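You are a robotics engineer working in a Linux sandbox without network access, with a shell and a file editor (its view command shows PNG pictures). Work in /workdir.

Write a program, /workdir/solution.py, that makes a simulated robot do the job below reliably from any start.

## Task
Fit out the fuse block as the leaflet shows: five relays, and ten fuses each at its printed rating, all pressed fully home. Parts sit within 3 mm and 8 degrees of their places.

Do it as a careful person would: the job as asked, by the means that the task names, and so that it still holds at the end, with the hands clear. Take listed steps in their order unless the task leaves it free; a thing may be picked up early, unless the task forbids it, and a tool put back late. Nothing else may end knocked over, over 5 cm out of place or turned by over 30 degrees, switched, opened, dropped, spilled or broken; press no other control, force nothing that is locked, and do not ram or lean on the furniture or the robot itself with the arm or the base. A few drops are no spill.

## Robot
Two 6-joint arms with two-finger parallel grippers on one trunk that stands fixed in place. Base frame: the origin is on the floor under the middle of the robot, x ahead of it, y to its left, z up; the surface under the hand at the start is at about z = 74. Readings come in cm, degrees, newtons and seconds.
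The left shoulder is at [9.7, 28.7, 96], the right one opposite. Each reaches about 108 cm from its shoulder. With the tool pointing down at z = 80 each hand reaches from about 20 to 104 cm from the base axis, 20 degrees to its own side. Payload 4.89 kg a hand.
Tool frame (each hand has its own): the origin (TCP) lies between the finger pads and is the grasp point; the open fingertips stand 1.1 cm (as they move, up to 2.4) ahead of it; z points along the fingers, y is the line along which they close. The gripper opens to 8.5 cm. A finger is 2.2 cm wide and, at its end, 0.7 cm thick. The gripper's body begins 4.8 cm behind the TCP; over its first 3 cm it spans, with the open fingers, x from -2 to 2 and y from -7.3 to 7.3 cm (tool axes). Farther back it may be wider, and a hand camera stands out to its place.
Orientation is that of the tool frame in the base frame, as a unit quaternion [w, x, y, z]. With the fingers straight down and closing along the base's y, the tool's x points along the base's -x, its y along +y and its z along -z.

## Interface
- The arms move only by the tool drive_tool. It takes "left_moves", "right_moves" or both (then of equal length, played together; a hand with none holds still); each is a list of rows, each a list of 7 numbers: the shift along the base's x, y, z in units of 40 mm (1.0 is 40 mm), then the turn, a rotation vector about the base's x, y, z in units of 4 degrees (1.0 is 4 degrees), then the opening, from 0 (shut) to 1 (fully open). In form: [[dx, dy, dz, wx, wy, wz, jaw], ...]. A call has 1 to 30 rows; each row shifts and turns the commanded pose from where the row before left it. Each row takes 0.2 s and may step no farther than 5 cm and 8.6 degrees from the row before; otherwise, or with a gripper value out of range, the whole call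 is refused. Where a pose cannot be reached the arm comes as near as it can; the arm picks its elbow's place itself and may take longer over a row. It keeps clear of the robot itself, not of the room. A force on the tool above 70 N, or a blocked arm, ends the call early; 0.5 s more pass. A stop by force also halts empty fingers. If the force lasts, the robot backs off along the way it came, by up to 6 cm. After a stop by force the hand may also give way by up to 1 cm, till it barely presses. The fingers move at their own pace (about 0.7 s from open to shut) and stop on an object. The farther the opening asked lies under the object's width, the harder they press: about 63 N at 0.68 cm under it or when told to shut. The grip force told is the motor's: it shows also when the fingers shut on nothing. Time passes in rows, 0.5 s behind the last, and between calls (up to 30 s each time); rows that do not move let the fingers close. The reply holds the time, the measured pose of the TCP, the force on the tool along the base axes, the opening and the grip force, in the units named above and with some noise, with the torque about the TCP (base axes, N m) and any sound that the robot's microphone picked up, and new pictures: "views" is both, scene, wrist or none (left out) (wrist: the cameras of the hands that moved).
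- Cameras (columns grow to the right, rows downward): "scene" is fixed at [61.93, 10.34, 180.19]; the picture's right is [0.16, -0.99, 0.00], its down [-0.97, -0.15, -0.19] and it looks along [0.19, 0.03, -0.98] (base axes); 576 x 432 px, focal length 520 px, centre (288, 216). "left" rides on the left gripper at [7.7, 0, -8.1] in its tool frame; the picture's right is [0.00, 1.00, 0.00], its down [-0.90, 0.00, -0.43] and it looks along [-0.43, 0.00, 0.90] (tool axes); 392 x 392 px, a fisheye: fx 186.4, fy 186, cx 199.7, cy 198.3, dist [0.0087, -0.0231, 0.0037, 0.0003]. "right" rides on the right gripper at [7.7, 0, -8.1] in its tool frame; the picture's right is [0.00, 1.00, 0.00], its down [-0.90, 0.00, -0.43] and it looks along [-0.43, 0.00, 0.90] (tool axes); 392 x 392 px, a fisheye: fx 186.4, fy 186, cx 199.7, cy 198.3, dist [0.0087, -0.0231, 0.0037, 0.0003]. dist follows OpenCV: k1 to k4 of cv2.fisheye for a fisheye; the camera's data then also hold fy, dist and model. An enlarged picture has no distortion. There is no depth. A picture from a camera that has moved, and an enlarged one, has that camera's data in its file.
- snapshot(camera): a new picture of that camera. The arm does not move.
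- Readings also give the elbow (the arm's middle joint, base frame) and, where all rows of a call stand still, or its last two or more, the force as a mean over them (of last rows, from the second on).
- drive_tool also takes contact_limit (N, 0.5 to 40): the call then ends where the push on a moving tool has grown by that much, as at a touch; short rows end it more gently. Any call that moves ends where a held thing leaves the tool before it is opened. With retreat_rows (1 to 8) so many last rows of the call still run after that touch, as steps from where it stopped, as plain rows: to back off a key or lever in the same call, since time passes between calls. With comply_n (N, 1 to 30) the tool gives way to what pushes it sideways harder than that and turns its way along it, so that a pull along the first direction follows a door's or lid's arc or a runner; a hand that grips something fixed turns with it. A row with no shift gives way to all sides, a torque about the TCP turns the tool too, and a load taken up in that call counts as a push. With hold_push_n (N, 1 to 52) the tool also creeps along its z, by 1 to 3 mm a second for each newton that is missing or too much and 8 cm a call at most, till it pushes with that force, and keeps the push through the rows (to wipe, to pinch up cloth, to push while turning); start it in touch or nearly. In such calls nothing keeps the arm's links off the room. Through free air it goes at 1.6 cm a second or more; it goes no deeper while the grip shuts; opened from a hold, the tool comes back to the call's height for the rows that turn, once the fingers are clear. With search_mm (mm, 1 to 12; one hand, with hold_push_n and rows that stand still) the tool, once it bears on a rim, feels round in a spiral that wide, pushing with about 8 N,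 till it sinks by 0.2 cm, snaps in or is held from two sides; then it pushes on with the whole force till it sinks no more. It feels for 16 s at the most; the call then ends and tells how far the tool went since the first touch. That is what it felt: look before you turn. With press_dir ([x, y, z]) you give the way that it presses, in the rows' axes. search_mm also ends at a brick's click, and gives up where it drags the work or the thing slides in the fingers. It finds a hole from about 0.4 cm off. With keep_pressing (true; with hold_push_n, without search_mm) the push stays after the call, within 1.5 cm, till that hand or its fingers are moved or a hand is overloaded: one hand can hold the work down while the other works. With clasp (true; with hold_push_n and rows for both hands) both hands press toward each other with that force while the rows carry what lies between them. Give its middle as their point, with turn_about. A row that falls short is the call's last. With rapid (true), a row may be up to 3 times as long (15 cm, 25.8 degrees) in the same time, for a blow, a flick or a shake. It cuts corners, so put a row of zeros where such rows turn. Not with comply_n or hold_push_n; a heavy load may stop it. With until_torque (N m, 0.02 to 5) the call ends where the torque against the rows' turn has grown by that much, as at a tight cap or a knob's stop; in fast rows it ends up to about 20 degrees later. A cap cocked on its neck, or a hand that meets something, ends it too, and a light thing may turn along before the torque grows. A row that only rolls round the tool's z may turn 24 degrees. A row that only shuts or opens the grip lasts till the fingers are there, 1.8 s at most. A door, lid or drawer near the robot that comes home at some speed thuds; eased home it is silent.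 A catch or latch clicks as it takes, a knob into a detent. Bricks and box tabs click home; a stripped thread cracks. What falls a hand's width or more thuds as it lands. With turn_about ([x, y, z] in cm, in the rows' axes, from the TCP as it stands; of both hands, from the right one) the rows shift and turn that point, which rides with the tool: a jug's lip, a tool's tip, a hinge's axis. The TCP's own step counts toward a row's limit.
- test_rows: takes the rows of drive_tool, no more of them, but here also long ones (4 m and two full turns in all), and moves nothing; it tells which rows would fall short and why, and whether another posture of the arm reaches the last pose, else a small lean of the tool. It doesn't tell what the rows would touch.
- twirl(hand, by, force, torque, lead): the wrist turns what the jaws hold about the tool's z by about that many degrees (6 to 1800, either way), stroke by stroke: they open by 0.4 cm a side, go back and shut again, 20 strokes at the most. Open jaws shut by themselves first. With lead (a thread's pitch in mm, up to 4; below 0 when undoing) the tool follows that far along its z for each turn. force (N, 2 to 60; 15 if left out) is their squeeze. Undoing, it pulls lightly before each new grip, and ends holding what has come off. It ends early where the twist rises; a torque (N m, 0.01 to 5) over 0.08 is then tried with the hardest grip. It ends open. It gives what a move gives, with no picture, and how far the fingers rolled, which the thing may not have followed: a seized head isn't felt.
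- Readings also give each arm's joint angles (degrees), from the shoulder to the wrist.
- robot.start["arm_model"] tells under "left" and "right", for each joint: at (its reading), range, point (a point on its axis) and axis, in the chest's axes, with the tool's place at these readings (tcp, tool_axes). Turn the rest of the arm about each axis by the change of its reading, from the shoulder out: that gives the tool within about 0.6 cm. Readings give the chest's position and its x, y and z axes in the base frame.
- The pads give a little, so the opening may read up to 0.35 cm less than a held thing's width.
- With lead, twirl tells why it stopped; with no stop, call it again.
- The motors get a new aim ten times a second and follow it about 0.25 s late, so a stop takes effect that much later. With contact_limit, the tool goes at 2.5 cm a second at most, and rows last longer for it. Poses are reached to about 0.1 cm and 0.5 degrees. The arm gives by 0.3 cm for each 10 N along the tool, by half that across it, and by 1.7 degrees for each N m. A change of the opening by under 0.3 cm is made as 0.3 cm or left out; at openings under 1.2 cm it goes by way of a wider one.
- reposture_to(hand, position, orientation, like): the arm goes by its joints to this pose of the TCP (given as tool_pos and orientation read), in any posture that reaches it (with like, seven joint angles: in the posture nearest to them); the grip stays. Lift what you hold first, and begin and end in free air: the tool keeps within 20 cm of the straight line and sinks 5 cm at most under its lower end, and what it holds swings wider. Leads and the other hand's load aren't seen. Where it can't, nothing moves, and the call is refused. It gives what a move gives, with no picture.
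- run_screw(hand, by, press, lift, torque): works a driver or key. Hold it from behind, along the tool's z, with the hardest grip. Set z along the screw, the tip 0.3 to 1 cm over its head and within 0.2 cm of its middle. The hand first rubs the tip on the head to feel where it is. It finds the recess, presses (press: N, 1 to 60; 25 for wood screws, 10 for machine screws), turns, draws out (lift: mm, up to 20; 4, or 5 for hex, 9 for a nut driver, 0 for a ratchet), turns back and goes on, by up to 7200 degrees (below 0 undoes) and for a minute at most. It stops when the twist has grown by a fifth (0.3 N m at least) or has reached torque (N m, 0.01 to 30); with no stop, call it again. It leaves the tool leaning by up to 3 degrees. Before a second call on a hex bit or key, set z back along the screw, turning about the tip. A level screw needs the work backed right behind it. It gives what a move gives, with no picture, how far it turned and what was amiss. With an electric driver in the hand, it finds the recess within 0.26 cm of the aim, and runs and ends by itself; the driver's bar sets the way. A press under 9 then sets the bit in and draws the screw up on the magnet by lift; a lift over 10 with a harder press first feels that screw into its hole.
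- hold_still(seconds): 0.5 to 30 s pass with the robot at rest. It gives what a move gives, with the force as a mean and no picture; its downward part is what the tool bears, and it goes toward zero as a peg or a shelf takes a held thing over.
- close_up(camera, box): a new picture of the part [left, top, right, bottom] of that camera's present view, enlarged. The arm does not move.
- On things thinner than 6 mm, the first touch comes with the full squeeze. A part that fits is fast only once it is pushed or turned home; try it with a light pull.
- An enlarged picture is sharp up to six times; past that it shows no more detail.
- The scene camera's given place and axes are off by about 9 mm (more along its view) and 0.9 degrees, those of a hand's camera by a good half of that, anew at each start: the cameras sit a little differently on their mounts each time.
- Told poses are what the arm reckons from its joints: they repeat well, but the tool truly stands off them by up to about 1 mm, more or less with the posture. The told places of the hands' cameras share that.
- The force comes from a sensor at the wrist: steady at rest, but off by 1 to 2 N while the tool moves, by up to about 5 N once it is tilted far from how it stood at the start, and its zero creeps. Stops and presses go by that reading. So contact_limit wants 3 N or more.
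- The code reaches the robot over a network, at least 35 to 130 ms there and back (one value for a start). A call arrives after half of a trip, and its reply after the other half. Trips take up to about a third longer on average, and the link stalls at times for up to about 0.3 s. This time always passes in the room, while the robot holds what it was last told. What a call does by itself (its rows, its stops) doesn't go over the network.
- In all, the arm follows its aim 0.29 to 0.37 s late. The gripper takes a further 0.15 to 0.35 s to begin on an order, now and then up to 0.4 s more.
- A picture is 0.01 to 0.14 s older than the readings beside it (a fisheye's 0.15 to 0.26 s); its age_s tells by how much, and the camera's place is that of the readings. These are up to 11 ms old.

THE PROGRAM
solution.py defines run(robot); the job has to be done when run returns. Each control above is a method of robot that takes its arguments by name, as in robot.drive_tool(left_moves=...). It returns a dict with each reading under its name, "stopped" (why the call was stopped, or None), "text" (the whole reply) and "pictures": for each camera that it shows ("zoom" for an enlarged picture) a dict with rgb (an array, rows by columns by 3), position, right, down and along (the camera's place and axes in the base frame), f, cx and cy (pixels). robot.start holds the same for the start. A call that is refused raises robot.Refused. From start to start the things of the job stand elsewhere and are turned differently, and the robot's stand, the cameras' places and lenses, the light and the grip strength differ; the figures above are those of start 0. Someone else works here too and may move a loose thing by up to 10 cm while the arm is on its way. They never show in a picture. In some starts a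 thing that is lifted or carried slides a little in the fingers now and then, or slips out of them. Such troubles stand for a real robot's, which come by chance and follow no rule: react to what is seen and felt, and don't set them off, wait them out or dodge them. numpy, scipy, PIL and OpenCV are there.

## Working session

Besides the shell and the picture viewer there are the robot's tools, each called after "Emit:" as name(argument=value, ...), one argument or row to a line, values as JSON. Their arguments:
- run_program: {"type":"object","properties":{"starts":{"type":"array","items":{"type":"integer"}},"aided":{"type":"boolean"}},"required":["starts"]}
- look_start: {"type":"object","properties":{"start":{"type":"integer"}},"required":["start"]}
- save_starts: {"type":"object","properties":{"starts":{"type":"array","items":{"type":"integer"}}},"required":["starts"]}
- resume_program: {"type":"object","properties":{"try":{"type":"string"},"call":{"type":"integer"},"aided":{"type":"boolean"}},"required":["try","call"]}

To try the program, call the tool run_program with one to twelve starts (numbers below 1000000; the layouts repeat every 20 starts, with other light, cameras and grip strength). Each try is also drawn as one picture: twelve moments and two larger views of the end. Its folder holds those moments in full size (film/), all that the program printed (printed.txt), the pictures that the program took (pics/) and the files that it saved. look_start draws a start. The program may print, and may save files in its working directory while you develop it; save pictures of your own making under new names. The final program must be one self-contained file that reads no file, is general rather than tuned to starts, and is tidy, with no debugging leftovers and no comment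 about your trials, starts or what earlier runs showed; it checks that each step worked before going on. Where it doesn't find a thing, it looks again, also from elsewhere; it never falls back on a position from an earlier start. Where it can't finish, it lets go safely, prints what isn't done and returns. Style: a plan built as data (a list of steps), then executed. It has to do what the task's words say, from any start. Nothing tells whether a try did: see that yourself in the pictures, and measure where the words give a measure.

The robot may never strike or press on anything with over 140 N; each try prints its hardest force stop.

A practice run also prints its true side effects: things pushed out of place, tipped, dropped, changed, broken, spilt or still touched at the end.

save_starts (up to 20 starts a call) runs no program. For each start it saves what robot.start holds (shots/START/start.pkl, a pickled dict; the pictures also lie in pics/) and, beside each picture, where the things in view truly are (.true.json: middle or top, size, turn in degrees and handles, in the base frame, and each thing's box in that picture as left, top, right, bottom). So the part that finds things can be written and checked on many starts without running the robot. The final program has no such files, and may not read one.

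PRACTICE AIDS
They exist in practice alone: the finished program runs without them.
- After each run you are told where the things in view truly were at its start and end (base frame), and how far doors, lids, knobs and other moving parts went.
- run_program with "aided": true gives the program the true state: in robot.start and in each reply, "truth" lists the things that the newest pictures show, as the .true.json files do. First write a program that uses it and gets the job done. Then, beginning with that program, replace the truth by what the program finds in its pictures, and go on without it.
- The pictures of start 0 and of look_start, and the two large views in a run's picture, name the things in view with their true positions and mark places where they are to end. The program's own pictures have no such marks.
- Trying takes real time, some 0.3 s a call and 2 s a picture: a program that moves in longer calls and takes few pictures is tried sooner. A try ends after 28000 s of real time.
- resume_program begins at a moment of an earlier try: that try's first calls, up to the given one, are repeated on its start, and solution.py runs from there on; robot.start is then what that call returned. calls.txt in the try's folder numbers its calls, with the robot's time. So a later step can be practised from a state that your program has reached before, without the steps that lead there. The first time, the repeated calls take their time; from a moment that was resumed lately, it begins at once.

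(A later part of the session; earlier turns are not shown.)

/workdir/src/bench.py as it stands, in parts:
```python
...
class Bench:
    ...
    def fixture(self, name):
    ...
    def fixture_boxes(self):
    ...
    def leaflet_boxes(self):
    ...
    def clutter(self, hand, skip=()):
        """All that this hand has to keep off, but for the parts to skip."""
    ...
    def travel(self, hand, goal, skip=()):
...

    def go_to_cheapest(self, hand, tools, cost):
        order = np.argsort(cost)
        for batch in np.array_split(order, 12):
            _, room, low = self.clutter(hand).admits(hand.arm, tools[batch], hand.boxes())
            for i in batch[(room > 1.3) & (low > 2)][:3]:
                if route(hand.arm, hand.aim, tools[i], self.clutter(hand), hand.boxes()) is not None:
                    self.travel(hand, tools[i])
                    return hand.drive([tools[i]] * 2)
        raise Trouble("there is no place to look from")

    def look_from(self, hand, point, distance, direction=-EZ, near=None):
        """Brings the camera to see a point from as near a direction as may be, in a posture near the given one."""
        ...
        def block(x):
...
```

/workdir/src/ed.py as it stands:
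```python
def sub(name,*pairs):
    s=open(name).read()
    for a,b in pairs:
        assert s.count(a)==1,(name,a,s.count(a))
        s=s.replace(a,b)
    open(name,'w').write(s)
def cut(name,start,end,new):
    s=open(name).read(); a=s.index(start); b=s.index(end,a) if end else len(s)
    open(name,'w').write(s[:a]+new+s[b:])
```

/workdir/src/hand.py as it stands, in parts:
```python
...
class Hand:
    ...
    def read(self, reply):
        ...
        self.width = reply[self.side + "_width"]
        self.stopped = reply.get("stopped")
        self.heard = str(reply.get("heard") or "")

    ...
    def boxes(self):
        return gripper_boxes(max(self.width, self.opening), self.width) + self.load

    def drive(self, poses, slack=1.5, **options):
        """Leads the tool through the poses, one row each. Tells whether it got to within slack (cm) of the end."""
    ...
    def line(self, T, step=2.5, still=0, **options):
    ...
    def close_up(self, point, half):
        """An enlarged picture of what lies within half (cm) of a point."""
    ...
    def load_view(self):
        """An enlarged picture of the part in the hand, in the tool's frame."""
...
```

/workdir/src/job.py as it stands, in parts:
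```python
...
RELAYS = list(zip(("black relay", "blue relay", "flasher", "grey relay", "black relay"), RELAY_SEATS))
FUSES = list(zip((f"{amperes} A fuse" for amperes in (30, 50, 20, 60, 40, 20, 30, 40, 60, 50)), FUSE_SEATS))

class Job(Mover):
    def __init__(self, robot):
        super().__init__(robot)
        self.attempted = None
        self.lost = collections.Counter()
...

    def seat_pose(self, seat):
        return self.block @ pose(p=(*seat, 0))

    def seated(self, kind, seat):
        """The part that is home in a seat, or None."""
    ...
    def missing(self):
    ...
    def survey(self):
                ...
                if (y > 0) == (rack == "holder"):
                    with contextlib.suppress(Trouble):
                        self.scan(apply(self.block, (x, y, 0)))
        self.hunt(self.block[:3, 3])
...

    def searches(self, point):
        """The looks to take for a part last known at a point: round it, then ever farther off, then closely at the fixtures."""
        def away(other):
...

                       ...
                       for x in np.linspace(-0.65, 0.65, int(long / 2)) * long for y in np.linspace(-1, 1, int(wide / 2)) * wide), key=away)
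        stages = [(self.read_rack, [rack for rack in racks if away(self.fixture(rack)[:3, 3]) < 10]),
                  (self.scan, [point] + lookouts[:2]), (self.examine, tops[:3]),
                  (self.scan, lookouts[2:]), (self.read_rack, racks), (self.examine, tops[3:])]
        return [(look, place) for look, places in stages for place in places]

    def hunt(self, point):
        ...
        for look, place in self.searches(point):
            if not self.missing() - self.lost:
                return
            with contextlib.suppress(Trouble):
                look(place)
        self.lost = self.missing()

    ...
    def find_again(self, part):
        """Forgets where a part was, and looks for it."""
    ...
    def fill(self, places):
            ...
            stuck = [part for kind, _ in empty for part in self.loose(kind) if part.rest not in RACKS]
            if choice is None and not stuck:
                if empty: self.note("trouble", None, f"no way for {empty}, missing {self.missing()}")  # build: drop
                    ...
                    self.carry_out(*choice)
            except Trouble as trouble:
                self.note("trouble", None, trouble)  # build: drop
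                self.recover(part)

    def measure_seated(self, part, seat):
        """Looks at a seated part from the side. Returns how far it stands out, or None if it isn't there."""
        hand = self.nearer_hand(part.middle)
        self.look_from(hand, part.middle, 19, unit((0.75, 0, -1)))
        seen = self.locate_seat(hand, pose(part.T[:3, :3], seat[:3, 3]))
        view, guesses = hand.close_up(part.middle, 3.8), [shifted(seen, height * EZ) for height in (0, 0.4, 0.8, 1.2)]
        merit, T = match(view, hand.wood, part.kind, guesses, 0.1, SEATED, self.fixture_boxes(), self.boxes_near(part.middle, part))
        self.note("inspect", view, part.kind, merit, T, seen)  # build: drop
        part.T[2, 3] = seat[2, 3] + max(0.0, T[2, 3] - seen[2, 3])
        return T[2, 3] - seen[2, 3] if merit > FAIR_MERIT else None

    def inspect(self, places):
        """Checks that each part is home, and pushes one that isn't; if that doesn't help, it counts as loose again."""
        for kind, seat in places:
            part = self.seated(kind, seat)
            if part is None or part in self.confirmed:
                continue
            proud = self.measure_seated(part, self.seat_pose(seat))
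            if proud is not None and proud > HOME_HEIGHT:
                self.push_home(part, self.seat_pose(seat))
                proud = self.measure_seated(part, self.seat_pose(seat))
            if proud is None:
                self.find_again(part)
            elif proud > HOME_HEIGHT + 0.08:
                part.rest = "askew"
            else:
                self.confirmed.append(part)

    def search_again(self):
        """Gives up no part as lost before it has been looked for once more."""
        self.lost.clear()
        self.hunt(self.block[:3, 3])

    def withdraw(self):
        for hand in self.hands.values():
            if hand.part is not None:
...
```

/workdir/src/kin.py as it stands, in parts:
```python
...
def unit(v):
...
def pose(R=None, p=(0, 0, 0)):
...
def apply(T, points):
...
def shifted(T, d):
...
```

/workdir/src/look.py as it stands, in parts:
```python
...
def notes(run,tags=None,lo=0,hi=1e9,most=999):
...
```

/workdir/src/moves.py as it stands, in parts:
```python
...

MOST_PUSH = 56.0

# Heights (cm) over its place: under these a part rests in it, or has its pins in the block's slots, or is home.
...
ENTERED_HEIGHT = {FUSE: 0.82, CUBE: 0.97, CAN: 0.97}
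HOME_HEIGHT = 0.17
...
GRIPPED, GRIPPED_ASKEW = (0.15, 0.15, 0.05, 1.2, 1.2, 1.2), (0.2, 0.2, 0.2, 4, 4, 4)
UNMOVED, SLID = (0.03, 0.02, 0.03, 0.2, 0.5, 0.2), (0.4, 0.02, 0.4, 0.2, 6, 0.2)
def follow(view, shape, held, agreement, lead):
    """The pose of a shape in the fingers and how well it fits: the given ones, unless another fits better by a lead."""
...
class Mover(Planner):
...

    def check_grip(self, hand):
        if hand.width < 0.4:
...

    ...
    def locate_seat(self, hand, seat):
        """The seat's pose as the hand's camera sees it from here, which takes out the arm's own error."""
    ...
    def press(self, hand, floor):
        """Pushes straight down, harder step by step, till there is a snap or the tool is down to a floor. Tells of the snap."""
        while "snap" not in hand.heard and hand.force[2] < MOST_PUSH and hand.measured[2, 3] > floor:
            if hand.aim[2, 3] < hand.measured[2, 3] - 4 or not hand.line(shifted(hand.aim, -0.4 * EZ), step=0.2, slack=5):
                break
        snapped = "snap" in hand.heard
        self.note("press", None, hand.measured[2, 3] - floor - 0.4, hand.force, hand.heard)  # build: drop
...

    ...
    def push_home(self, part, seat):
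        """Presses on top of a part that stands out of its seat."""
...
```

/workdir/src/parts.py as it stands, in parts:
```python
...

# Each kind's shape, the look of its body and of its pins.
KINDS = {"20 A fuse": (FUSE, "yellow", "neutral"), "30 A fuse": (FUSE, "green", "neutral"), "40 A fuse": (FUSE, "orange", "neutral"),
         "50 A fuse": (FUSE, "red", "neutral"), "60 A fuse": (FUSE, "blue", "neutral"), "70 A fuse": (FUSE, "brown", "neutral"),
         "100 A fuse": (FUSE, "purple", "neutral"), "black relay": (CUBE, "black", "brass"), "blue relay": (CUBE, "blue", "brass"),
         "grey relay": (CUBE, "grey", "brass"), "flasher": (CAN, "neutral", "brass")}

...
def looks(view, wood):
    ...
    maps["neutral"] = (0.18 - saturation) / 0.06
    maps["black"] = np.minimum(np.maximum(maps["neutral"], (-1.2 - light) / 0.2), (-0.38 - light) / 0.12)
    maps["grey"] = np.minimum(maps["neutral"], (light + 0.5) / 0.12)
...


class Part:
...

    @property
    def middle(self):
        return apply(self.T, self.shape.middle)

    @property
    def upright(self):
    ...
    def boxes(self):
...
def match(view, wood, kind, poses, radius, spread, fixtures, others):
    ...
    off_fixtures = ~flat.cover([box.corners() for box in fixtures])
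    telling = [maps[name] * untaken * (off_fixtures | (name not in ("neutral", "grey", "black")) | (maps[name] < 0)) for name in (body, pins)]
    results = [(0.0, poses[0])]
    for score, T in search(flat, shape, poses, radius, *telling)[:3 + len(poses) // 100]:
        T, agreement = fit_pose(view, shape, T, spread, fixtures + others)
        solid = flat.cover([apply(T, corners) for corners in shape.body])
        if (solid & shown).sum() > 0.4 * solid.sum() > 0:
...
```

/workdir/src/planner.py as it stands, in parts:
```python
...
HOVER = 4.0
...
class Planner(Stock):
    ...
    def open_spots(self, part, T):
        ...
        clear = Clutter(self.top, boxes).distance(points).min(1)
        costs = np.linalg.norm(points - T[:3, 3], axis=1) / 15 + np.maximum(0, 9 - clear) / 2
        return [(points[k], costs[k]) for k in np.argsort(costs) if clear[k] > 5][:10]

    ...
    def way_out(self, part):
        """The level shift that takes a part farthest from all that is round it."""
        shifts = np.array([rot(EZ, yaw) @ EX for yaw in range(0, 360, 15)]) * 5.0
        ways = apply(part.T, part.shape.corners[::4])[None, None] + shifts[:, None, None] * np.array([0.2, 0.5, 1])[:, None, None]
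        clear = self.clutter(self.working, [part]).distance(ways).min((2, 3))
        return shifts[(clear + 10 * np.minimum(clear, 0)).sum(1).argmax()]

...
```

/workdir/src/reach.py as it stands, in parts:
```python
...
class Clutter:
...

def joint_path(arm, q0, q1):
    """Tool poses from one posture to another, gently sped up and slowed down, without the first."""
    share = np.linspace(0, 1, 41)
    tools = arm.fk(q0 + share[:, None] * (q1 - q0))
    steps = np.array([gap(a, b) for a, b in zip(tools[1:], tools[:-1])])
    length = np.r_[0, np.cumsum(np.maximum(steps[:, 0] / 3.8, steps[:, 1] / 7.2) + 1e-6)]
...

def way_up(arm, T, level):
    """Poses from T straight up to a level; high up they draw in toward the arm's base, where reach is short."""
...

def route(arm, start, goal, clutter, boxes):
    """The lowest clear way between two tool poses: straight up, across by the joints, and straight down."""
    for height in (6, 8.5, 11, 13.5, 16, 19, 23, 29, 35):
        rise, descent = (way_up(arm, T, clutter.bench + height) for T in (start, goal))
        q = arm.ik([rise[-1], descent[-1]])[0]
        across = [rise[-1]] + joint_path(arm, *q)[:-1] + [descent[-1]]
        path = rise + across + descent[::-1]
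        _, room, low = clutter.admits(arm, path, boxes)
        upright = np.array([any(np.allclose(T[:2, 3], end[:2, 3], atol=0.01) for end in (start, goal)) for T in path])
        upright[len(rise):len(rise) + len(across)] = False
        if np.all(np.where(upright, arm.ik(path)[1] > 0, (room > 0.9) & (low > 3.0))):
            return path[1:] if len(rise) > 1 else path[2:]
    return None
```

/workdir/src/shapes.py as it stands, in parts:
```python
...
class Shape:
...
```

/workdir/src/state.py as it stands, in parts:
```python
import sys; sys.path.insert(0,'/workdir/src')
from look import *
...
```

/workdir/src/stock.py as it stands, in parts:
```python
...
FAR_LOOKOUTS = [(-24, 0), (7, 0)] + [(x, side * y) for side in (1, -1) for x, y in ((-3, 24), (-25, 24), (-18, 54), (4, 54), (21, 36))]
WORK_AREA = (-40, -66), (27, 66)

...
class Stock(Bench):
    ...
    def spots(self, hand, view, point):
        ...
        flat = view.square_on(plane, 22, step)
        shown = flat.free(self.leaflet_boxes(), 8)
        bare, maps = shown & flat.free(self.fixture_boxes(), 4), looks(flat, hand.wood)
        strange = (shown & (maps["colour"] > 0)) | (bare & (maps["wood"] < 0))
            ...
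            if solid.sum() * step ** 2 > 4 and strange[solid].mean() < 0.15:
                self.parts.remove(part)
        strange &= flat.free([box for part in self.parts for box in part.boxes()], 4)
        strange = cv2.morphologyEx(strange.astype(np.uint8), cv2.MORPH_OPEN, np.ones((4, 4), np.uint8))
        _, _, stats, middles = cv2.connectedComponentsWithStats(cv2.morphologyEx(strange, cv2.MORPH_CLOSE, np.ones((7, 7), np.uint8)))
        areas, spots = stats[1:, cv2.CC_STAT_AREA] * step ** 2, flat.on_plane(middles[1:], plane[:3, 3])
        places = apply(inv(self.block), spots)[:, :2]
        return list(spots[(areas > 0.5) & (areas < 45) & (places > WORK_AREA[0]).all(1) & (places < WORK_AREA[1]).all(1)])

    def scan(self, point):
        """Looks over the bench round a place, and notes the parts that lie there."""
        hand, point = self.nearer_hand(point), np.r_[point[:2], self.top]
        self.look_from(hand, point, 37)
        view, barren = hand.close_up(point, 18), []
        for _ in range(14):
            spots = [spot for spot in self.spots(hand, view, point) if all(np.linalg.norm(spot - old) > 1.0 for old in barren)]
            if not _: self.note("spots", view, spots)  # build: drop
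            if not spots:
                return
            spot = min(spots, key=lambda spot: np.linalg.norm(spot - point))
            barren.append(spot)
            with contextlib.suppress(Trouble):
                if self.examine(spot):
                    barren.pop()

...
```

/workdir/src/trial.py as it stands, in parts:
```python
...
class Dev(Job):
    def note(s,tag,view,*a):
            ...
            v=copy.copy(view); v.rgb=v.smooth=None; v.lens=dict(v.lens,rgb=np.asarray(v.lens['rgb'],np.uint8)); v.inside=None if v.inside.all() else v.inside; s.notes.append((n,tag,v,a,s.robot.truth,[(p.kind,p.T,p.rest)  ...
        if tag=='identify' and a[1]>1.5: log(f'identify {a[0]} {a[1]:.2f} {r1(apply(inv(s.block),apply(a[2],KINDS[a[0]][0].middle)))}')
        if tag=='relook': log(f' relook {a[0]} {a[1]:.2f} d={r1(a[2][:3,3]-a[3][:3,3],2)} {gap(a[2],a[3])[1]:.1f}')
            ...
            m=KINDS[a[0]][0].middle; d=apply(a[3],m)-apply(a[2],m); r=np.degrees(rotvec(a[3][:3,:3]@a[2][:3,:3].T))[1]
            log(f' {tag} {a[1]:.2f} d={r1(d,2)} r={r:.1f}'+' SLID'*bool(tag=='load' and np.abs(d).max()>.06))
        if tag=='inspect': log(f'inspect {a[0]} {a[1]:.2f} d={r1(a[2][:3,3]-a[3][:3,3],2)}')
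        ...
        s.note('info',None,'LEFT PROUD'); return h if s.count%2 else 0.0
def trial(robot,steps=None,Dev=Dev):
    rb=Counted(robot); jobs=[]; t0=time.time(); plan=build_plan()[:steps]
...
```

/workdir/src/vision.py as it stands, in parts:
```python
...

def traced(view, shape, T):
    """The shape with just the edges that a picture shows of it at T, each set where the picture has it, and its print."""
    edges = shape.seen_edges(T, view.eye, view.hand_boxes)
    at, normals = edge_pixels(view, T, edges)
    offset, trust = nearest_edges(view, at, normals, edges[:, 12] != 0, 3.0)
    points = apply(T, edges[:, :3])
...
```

```bash
cd /workdir/src; cat > /tmp/e1.py <<'EOF'
import sys; sys.path.insert(0,'/workdir/src')
from ed import *
sub('hand.py',
('''        return gripper_boxes(max(self.width, self.opening), self.width) + self.load''',
 '''        return gripper_boxes(max(self.width, self.opening), min(self.width, self.opening)) + self.load'''),
('''        self.stopped = reply.get("stopped")
''','''        self.clock, self.stopped = reply["clock"], reply.get("stopped")
'''))
sub('vision.py',
('def traced(view, shape, T):','def traced(view, shape, T, blinds=()):'),
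('''    edges = shape.seen_edges(T, view.eye, view.hand_boxes)
    at, normals = edge_pixels(view, T, edges)
    offset, trust = nearest_edges(view, at, normals, edges[:, 12] != 0, 3.0)''','''    edges = shape.seen_edges(T, view.eye, view.hand_boxes + list(blinds))
    at, normals = edge_pixels(view, T, edges)
    offset, trust = nearest_edges(view, at, normals, edges[:, 12] != 0, 3.0)'''))
cut('reach.py','def joint_path','def way_up','''def way_across(arm, start, goal, straight):
    """Poses from one to another, turned as the joints turn them; on the straight line, or else where the joints take them."""
    q0, q1 = arm.ik([start, goal])[0]

    def tools(share):
        T = arm.fk(q0 + share[:, None] * (q1 - q0))
        if straight:
            T[:, :3, 3] = start[:3, 3] + share[:, None] * (goal - start)[:3, 3]
        return T

    share = np.linspace(0, 1, 41)
    steps = np.array([gap(a, b) for a, b in itertools.pairwise(tools(share))])
    length = np.r_[0, np.cumsum(np.maximum(steps[:, 0] / 3.8, steps[:, 1] / 7.2) + 1e-6)]
    speeds = np.ones(int(length[-1]) + 2)
    speeds[[0, -1]] = 0.5
    return [start, *tools(np.interp(np.cumsum(speeds) / speeds.sum() * length[-1], length, share))[:-1], goal]


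''')
cut('reach.py','def route(','','''def route(arm, start, goal, clutter, boxes):
    """The lowest clear way between two tool poses: up, across and down."""
    for straight, height in itertools.product((True, False), (6, 8.5, 11, 13.5, 16, 19, 23, 29, 35)):
        rise, descent = (way_up(arm, T, clutter.bench + height) for T in (start, goal))
        across = way_across(arm, rise[-1], descent[-1], straight)
        path = rise + across + descent[::-1]
        q, room, low = clutter.admits(arm, path, boxes)
        upright = np.array([any(np.allclose(T[:2, 3], end[:2, 3], atol=0.01) for end in (start, goal)) for T in path])
        upright[len(rise):len(rise) + len(across)] = False
        if np.abs(np.diff(q, axis=0)).max() < 20 and np.all(np.where(upright, arm.ik(path)[1] > 0, (room > 0.9) & (low > 3.0))):
            return path[1:] if len(rise) > 1 else path[2:]
    return None
''')
s=open('reach.py').read().replace('itertools.pairwise(tools(share))','zip(sampled[1:], sampled[:-1])').replace("    share = np.linspace(0, 1, 41)\n","    share = np.linspace(0, 1, 41)\n    sampled = tools(share)\n"); open('reach.py','w').write(s)
sub('bench.py',
('''            _, room, low = self.clutter(hand).admits(hand.arm, tools[batch], hand.boxes())
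''','''            _, room, low = self.clutter(hand).admits(hand.arm, tools[batch], gripper_boxes(FULL_OPENING, hand.width))
'''),
('''                    self.travel(hand, tools[i])
                    return hand.drive([tools[i]] * 2)''','''                    self.travel(hand, tools[i])
                    hand.opening = FULL_OPENING
                    return hand.drive([tools[i]] * 2)'''),
('''    def go_to_cheapest(self, hand, tools, cost):
''','''    def go_to_cheapest(self, hand, tools, cost):
        """Brings the empty hand to rest at the cheapest of the poses that it can reach, with its fingers out of the picture."""
'''))
sub('parts.py',
('"flasher": (CAN, "neutral", "brass")','"flasher": (CAN, "tin", "brass")'),
('''    maps["black"] =''','''    maps["tin"] = np.maximum(maps["neutral"], maps["brown"])
    maps["black"] ='''),
('''(name not in ("neutral", "grey", "black"))''','''(name not in DRAB)'''),
('''
# Each kind's shape''','''DRAB = ("neutral", "tin", "grey", "black")

# Each kind's shape'''),
('''    results = [(0.0, poses[0])]
    for score, T in search(flat, shape, poses, radius, *telling)[:3 + len(poses) // 100]:
''','''    results, solids, corners = [(0.0, poses[0])], Clutter(0, fixtures), np.concatenate(shape.body)
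    possible = (found for found in search(flat, shape, poses, radius, *telling) if solids.distance(apply(found[1], corners)).min() > -0.7)
    for score, T in itertools.islice(possible, 3 + len(poses) // 100):
'''),
('''        solid = flat.cover([apply(T, corners) for corners in shape.body])''','''        solid = flat.cover([apply(T, piece) for piece in shape.body])'''))
sub('stock.py',
('WORK_AREA = (-40, -66), (27, 66)','WORK_AREA = cuboid((-35.5, -63, -BLOCK_HEIGHT), (27, 63, 0.6 - BLOCK_HEIGHT))'),
('''        shown = flat.free(self.leaflet_boxes(), 8)
''','''        shown = flat.free(self.leaflet_boxes(), 8) & flat.cover([apply(self.block, WORK_AREA)])
'''),
('''        areas, spots = stats[1:, cv2.CC_STAT_AREA] * step ** 2, flat.on_plane(middles[1:], plane[:3, 3])
        places = apply(inv(self.block), spots)[:, :2]
        return list(spots[(areas > 0.5) & (areas < 45) & (places > WORK_AREA[0]).all(1) & (places < WORK_AREA[1]).all(1)])''',
'''        areas = stats[1:, cv2.CC_STAT_AREA] * step ** 2
        return list(flat.on_plane(middles[1:], plane[:3, 3])[(areas > 0.5) & (areas < 45)])'''))
sub('planner.py',
('''        """The level shift that takes a part farthest from all that is round it."""''','''        """The level shift that takes a part clear of all that is round it, and toward the bench before the fixtures."""'''),
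('''        clear = self.clutter(self.working, [part]).distance(ways).min((2, 3))
        return shifts[(clear + 10 * np.minimum(clear, 0)).sum(1).argmax()]''',
'''        clear = np.minimum(self.clutter(self.working, [part]).distance(ways).min((2, 3)), 4.0)
        ends = apply(inv(self.block), part.middle + shifts)
        astray = np.hypot(ends[:, 0] + 15, np.abs(ends[:, 1]) - 20)
        return shifts[((clear + 10 * np.minimum(clear, 0)).sum(1) - 0.3 * astray).argmax()]'''),
('''np.maximum(0, 9 - clear) / 2
''','''np.maximum(0, 9 - clear) / 2 + (points[:, 0] < self.block[0, 3] - 26)
'''))
cut('moves.py','        self.parts.remove(part)\n        view, spread','    def check_grip','''        self.parts.remove(part)
        spread = GRIPPED_ASKEW if part.rest == "askew" or endwise else GRIPPED
        seen = self.study_load(hand, spread, self.fixture_boxes() + self.boxes_near(part.middle))
        hand.rise(HOVER)
        self.check_grip(hand)
        if not seen:
            self.study_load(hand, spread, [])

    def study_load(self, hand, spread, around):
        """Learns how a part sits in the fingers and how it looks there. Tells whether the boxes around it left enough in sight."""
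        view, shape = hand.load_view(), hand.part.shape
        blinds = [box.moved(inv(hand.measured)) for box in around]
        shown, in_all = (len(shape.seen_edges(hand.held, view.eye, view.hand_boxes + boxes)) for boxes in (blinds, []))
        upright = pose(hand.measured[:3, :3].T, apply(hand.held, shape.middle))
        held, agreement = fit_pose(view, shape, hand.held, spread, blinds, frame=upright)
        self.note("gripped", view, hand.part.kind, agreement, hand.held, held, shown / in_all, len(around))  # build: drop
        if around and (shown < 0.5 * in_all or agreement < 0.45):
            return False
        hand.held, _ = follow(view, shape, held, agreement, 0.35) if not around else (held, agreement)
        hand.outline = traced(view, shape, hand.held, blinds)
        return True

''')
sub('moves.py',
('''        while "snap" not in hand.heard and hand.force[2] < MOST_PUSH and hand.measured[2, 3] > floor:
            if hand.aim[2, 3] < hand.measured[2, 3] - 4 or not hand.line(shifted(hand.aim, -0.4 * EZ), step=0.2, slack=5):
                break
''','''        idle = hand.force
        while "snap" not in hand.heard and hand.force[2] < MOST_PUSH and hand.measured[2, 3] > floor:
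            step = GIVE * (hand.force - idle) * (1, 1, 0) - 0.4 * EZ
            if hand.aim[2, 3] < hand.measured[2, 3] - 4 or not hand.line(shifted(hand.aim, step), step=0.22, slack=5):
                break
'''),
('''MOST_PUSH = 56.0
''','''# The hardest push (N), and how far (cm) each step of it gives way to a newton from the side.
MOST_PUSH, GIVE = 56.0, 0.012
'''))
sub('trial.py',("r={r:.1f}'+' SLID'","r={r:.1f}'+(f' shown {a[4]:.2f}'+' AGAIN'*(not a[5]) if tag=='gripped' else '')+' SLID'"))
EOF
python /tmp/e1.py && python -c "import job"; cat > /workdir/t.py <<'EOF'
import sys; sys.path.insert(0,'/workdir/src')
from state import *
b=state('013_start106','end')
end,ns=notes('013_start106',['identify','spots'],340,410)
ims=[]
for n,t,v,a,truth,parts,side,tool in ns:
    b.parts=[Part(*p) for p in parts]; h=b.hands[side]
    tr=[x for x in truth if 'flasher' in x['name']]
    if t=='spots':
        pt=v.on_plane(np.array(v.rgb.shape[1::-1])/2,np.array([0,0,b.top])); print(n,'spots',[r.round(1)[:2].tolist() for r in apply(inv(b.block),b.spots(h,v,pt) or np.zeros((0,3)))]); continue
    pt=apply(a[2],KINDS[a[0]][0].middle); got=[]
    b.note=lambda tag,view,*x:got.append(x); b.identify(h,v,pt); k,m,T=got[-1]
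    print(n,a[0],round(a[1],2),'->',k,round(m,2),apply(inv(b.block),apply(T,KINDS[k][0].middle)).round(1),T[2,2].round(2),'truth',apply(inv(b.block),tr[0]['centre']).round(1) if tr else None,tr[0]['tilt'] if tr else '')
    if n in(357,404): im=canvas(v,1); edges(im,v,KINDS[k][0],T,1); ims.append(im)
save(ims)
EOF
cd /workdir; python t.py
```

```text
351 grey relay 1.67 -> flasher 2.5 [  2.2 -29.1  -1.2] 0.16 truth [  2.2 -29.1  -1.3] 80
351 flasher 1.27 -> grey relay 1.59 [ -3.  -30.7  -0.5] 0.91 truth [  2.2 -29.1  -1.3] 80
351 flasher 1.32 -> grey relay 1.64 [  3.2 -34.4  -0.5] 0.78 truth [  2.2 -29.1  -1.3] 80
351 flasher 1.38 -> grey relay 1.74 [  3.1 -25.6  -0.3] 0.78 truth [  2.2 -29.1  -1.3] 80
351 grey relay 1.39 -> grey relay 1.56 [ -2.7 -34.9  -0.5] 0.95 truth [  2.2 -29.1  -1.3] 80
351 flasher 1.35 -> flasher 1.53 [ -2.8 -24.1  -0.1] -0.96 truth [  2.2 -29.1  -1.3] 80
354 spots [[0.4, -29.0]]
357 flasher 2.33 -> flasher 2.4 [  2.2 -29.2  -1.1] 0.22 truth [  2.2 -29.1  -1.3] 80
368 grey relay 1.22 -> grey relay 1.47 [  3.5 -31.6  -2.2] -0.95 truth [  7.5 -29.2  -2.3] 180
368 grey relay 1.23 -> flasher 1.49 [ -2.8 -28.7  -0.6] -1.0 truth [  7.5 -29.2  -2.3] 180
368 flasher 1.34 -> grey relay 1.6 [  3.3 -35.   -0.5] 0.95 truth [  7.5 -29.2  -2.3] 180
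368 flasher 1.34 -> flasher 1.56 [  2.7 -25.2  -0.2] -0.97 truth [  7.5 -29.2  -2.3] 180
368 grey relay 1.4 -> grey relay 1.56 [ -2.7 -34.9  -0.5] 0.95 truth [  7.5 -29.2  -2.3] 180
368 flasher 1.34 -> grey relay 1.51 [ -2.8 -25.   -0.7] 0.97 truth [  7.5 -29.2  -2.3] 180
371 spots [[8.0, -29.4]]
374 70 A fuse 1.41 -> flasher 3.06 [  7.5 -29.3  -2. ] -1.0 truth [  7.5 -29.2  -2.3] 180
377 spots [[8.3, -29.7]]
380 flasher 1.48 -> flasher 3.06 [  7.5 -29.3  -2. ] -1.0 truth [  7.5 -29.2  -2.3] 180
383 spots []
386 grey relay 1.59 -> grey relay 1.4 [  3.3 -26.7  -2.6] -1.0 truth [  7.5 -29.2  -2.3] 180
389 flasher 1.51 -> grey relay 1.67 [  3.3 -36.5  -2.5] -1.0 truth [  7.5 -29.2  -2.3] 180
392 grey relay 1.66 -> grey relay 1.73 [ -3.4 -22.   -2.5] -1.0 truth [  7.5 -29.2  -2.3] 180
395 spots []
398 spots []
401 spots [[5.9, -28.8]]
404 flasher 1.82 -> flasher 3.06 [  7.5 -29.3  -2. ] -1.0 truth [  7.5 -29.2  -2.3] 180
407 spots []
410 70 A fuse 1.39 -> flasher 3.02 [  7.5 -29.3  -2. ] -1.0 truth [  7.5 -29.2  -2.3] 180
```

```bash
cd /workdir/src; cat > /tmp/e2.py <<'EOF'
import sys; sys.path.insert(0,'/workdir/src')
from ed import *
sub('moves.py',
('''        if around and (shown < 0.5 * in_all or agreement < 0.45):
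            return False
        hand.held, _ = follow(view, shape, held, agreement, 0.35) if not around else (held, agreement)
        hand.outline = traced(view, shape, hand.held, blinds)
''','''        if not around:
            held, _ = follow(view, shape, held, agreement, 0.35)
        elif shown < 0.5 * in_all or agreement < 0.45:
            return False
        hand.held, hand.outline = held, traced(view, shape, held, blinds)
'''))
sub('job.py',
('''

class Job(Mover):
''','''
# After so many seconds, the program looks for nothing more and starts no new move.
TIME_LIMIT = 9000

# What makes a step fail: a mishap, or a picture in which there is nothing to fit.
FAILURES = (Trouble, IndexError, ValueError, cv2.error)


class Job(Mover):
'''),
('''    def seat_pose(self, seat):''','''    @property
    def late(self):
        return max(hand.clock for hand in self.hands.values()) > TIME_LIMIT

    def seat_pose(self, seat):'''),
('''                    with contextlib.suppress(Trouble):
                        self.scan(''','''                    with contextlib.suppress(*FAILURES):
                        self.scan('''),
('''    def searches(self, point):''','''    def read_seat(self, place):
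        """Notes a missing part if it stands in its own seat."""
        kind, seat = place
        if (self.missing() - self.lost)[kind] and not self.seated(kind, seat):
            part = Part(kind, self.seat_pose(seat), "block")
            proud = self.measure_seated(part, self.seat_pose(seat))
            if proud is not None:
                part.rest = "block" if proud < ENTERED_HEIGHT[part.shape] else "askew"
                self.parts.append(part)

    def searches(self, point):'''),
('''        stages = [(self.read_rack, [rack for rack in racks if away(self.fixture(rack)[:3, 3]) < 10]),
                  (self.scan, [point] + lookouts[:2]), (self.examine, tops[:3]),
                  (self.scan, lookouts[2:]), (self.read_rack, racks), (self.examine, tops[3:])]''',
'''        stages = [(self.read_seat, [place for place in RELAYS + FUSES if away(self.seat_pose(place[1])[:3, 3]) < 3]),
                  (self.read_rack, [rack for rack in racks if away(self.fixture(rack)[:3, 3]) < 10]),
                  (self.scan, [point] + lookouts[:2]), (self.examine, tops[:3]), (self.scan, lookouts[2:]),
                  (self.read_seat, RELAYS + FUSES), (self.read_rack, racks), (self.examine, tops[3:])]'''),
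('''            if not self.missing() - self.lost:
                return
            with contextlib.suppress(Trouble):
                look(place)''','''            if self.late or not self.missing() - self.lost:
                return
            with contextlib.suppress(*FAILURES):
                look(place)'''),
('''            if choice is None and not stuck:''','''            if self.late or choice is None and not stuck:'''),
('''            except Trouble as trouble:
                self.note("trouble", None, trouble)  # build: drop
''','''            except FAILURES as trouble:
                print(f"Trying anew: {trouble}")
                self.note("trouble", None, trouble)  # build: drop
'''))
cut('job.py','    def measure_seated','    def search_again','''    def measure_seated(self, part, seat):
        """Looks at a seated part from the side. Returns how far it stands out, or None if it isn't there."""
        hand = self.nearer_hand(part.middle)
        for direction in ((0.75, 0, -1), (0.5, 0.35, -1), (0.5, -0.35, -1)):
            self.look_from(hand, part.middle, 19, unit(direction))
            seen = self.locate_seat(hand, pose(part.T[:3, :3], seat[:3, 3]))
            view, guesses = hand.close_up(part.middle, 3.8), [shifted(seen, height * EZ) for height in (0, 0.4, 0.8, 1.2)]
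            merit, T = match(view, hand.wood, part.kind, guesses, 0.1, SEATED, self.fixture_boxes(), self.boxes_near(part.middle, part))
            self.note("inspect", view, part.kind, merit, T, seen)  # build: drop
            if merit > GOOD_MERIT:
                part.T[2, 3] = seat[2, 3] + max(0.0, T[2, 3] - seen[2, 3])
                return T[2, 3] - seen[2, 3]
        return None

    def inspect(self, places):
        """Checks that each part is home, and pushes one that isn't; if that doesn't help, it counts as loose again."""
        for kind, seat in places:
            part = self.seated(kind, seat)
            if part is None or part in self.confirmed:
                continue
            proud = self.measure_seated(part, self.seat_pose(seat))
            for _ in range(2):
                if proud is not None and proud > HOME_HEIGHT:
                    with contextlib.suppress(Trouble):
                        self.push_home(part, self.seat_pose(seat))
                    self.mishaps.append(self.attempted)
                    proud = self.measure_seated(part, self.seat_pose(seat))
            if proud is None:
                self.find_again(part)
            elif proud > HOME_HEIGHT + 0.08:
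                part.rest = "askew"
            else:
                self.confirmed.append(part)

''')
EOF
python /tmp/e2.py && python -c "import job"; cd ..; grep -h "^ *[0-9]* inspect" runs/012_*/log.txt runs/013_*/log.txt | python -c "
import sys,re,collections,numpy as np
d=collections.defaultdict(list)
for l in sys.stdin:
    m=re.search(r'inspect (.*) ([\d.]+) d=\[(.*)\]',l); d[m[1]].append((float(m[2]),float(m[3].split(',')[2])))
for k,v in sorted(d.items()): print(k,len(v),sorted(v)[:6])
"
```

```text
20 A fuse 30 [(0.0, 0.0), (1.86, 0.18), (2.47, 0.02), (2.52, 0.38), (2.66, 0.02), (2.66, 0.04)]
30 A fuse 34 [(2.36, 0.04), (2.43, -0.04), (2.45, 0.04), (2.52, -0.03), (2.65, 0.43), (2.66, 0.5)]
40 A fuse 33 [(2.42, -0.06), (2.47, 0.03), (2.55, 0.03), (2.57, 0.06), (2.58, 0.03), (2.62, 0.06)]
50 A fuse 33 [(0.0, 0.0), (0.0, 0.0), (0.0, 0.0), (1.69, 0.06), (2.43, 0.03), (2.55, -0.01)]
60 A fuse 29 [(2.45, 0.03), (2.46, 0.05), (2.49, 0.03), (2.53, 0.02), (2.6, 0.07), (2.67, 0.07)]
black relay 28 [(2.28, 0.02), (2.35, 0.02), (2.43, 0.0), (2.44, 0.01), (2.46, 0.0), (2.46, 0.02)]
blue relay 17 [(2.36, 0.46), (3.31, 0.01), (3.31, 0.01), (3.31, 0.01), (3.32, 0.01), (3.32, 0.02)]
flasher 12 [(1.85, 0.09), (2.0, 0.03), (2.17, 0.02), (2.25, 0.02), (2.25, 0.07), (2.3, 0.07)]
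grey relay 20 [(1.61, 0.82), (1.86, 0.03), (2.34, -0.0), (2.36, 0.02), (2.45, 0.47), (2.48, 0.02)]
```

```bash
cd /workdir/src; cat > /tmp/e3.py <<'EOF'
import sys; sys.path.insert(0,'/workdir/src')
from ed import *
cut('job.py','        hand = self.nearer_hand(part.middle)\n        for direction','    def inspect','''        hand, sightings = self.nearer_hand(part.middle), []
        for direction in ((0.75, 0, -1), (0.5, 0.35, -1), (0.5, -0.35, -1)):
            self.look_from(hand, part.middle, 19, unit(direction))
            seen = self.locate_seat(hand, pose(part.T[:3, :3], seat[:3, 3]))
            view, guesses = hand.close_up(part.middle, 3.8), [shifted(seen, height * EZ) for height in (0, 0.4, 0.8, 1.2)]
            merit, T = match(view, hand.wood, part.kind, guesses, 0.1, SEATED, self.fixture_boxes(), self.boxes_near(part.middle, part))
            self.note("inspect", view, part.kind, merit, T, seen)  # build: drop
            sightings.append((merit, T[2, 3] - seen[2, 3]))
            if merit > GOOD_MERIT:
                break
        merit, proud = max(sightings)
        if merit < FAIR_MERIT:
            return None
        part.T[2, 3] = seat[2, 3] + max(0.0, proud)
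        return proud

''')
s=open('trial.py').read()
s=s.replace('def trial(robot','''class Probe(Forced):
    def next_transfer(s,part,seat): return Dev.next_transfer(s,part,seat)
    def carry_out(s,part,seat,transfer):
        if transfer.rest=='block' and (part.shape is not FUSE or s.count%4==0):
            s.note('info',None,'EMPTY',part.kind); s.measure_seated(Part(part.kind,seat.copy(),'block'),seat); s.note('info',None,'END')
        super().carry_out(part,seat,transfer)
def trial(robot''')
open('trial.py','w').write(s)
EOF
python /tmp/e3.py && python -c "import trial"; cd ..; cat > solution.py <<'EOF'
import sys; sys.path.insert(0,'/workdir/src')
from trial import *
def run(robot): trial(robot,Dev=Probe)
EOF
cat > t.py <<'EOF'
import sys; sys.path.insert(0,'/workdir/src')
from state import *
import reach
b=state('013_start105','survey')
for h in b.hands.values(): h.clock=0
rng=np.random.default_rng(0); old=reach.way_across; cnt=collections.Counter()
def spy(arm,s,g,st): cnt['last']=st; return old(arm,s,g,st)
reach.way_across=spy
for part in b.parts[:17]:
    seat=[s for k,s in RELAYS+FUSES if k==part.kind]
    if not seat: continue
    w=b.next_transfer(part,b.seat_pose(seat[0]))
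    if w is None: print(part.kind,'no way'); continue
    t=w[1]; b.parts.remove(part); t0=time.time()
    p=route(t.hand.arm,shifted(t.tool,4*EZ),shifted(t.target@t.grip,3*EZ),b.clutter(t.hand),gripper_boxes(t.width)+part.shape.boxes(inv(t.grip)))
    b.parts.append(part)
    if p is None: print(part.kind,'no route'); continue
    P=np.array(p); st=np.array([gap(x,y) for x,y in zip(p[1:],p[:-1])]); q=t.hand.arm.ik(P)[0]
    print(part.kind,part.rest,t.rest,'straight',cnt['last'],len(p),'top',(P[:,2,3].max()-b.top).round(1),'minx',(P[:,0,3].min()-b.block[0,3]).round(1),st.max(0).round(1),np.abs(np.diff(q,axis=0)).max().round(1),round(time.time()-t0,2))
EOF
python t.py
```

```text
30 A fuse holder block straight True 7 top 10.9 minx -2.5 [3.3 0. ] 3.2 0.01
50 A fuse holder block straight True 10 top 11.0 minx -2.5 [3.6 0. ] 3.6 0.01
20 A fuse holder block straight True 12 top 11.0 minx -2.5 [3.3 0. ] 3.3 0.02
50 A fuse bench holder straight True 19 top 8.5 minx 2.5 [1.2 7. ] 6.3 0.01
40 A fuse bench bench straight True 13 top 8.5 minx -12.9 [3.8 6.5] 7.7 0.01
60 A fuse bench holder straight True 24 top 8.5 minx 2.5 [0.8 7. ] 6.3 0.01
30 A fuse bench bench straight True 15 top 8.5 minx -14.2 [3.8 3.6] 6.7 0.01
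20 A fuse askew bench straight True 12 top 8.5 minx -14.2 [3.4 2.4] 2.6 0.01
60 A fuse askew bench straight True 10 top 8.5 minx -14.4 [2.2 7.1] 4.6 0.03
40 A fuse bench bench straight True 14 top 8.5 minx -12.5 [3.7 4.5] 8.0 0.01
black relay bench bench straight True 19 top 8.5 minx -18.2 [3.7 4.5] 5.6 0.01
flasher askew bench straight True 16 top 11.0 minx -18.9 [3.7 4.9] 3.1 0.02
black relay bench bench straight True 20 top 8.5 minx -14.4 [1.9 6.9] 6.5 0.01
grey relay bench bench straight True 21 top 8.5 minx -20.2 [1.  6.9] 5.6 0.01
blue relay bench bench straight True 22 top 8.5 minx -24.8 [1.9 7. ] 5.9 0.01
```

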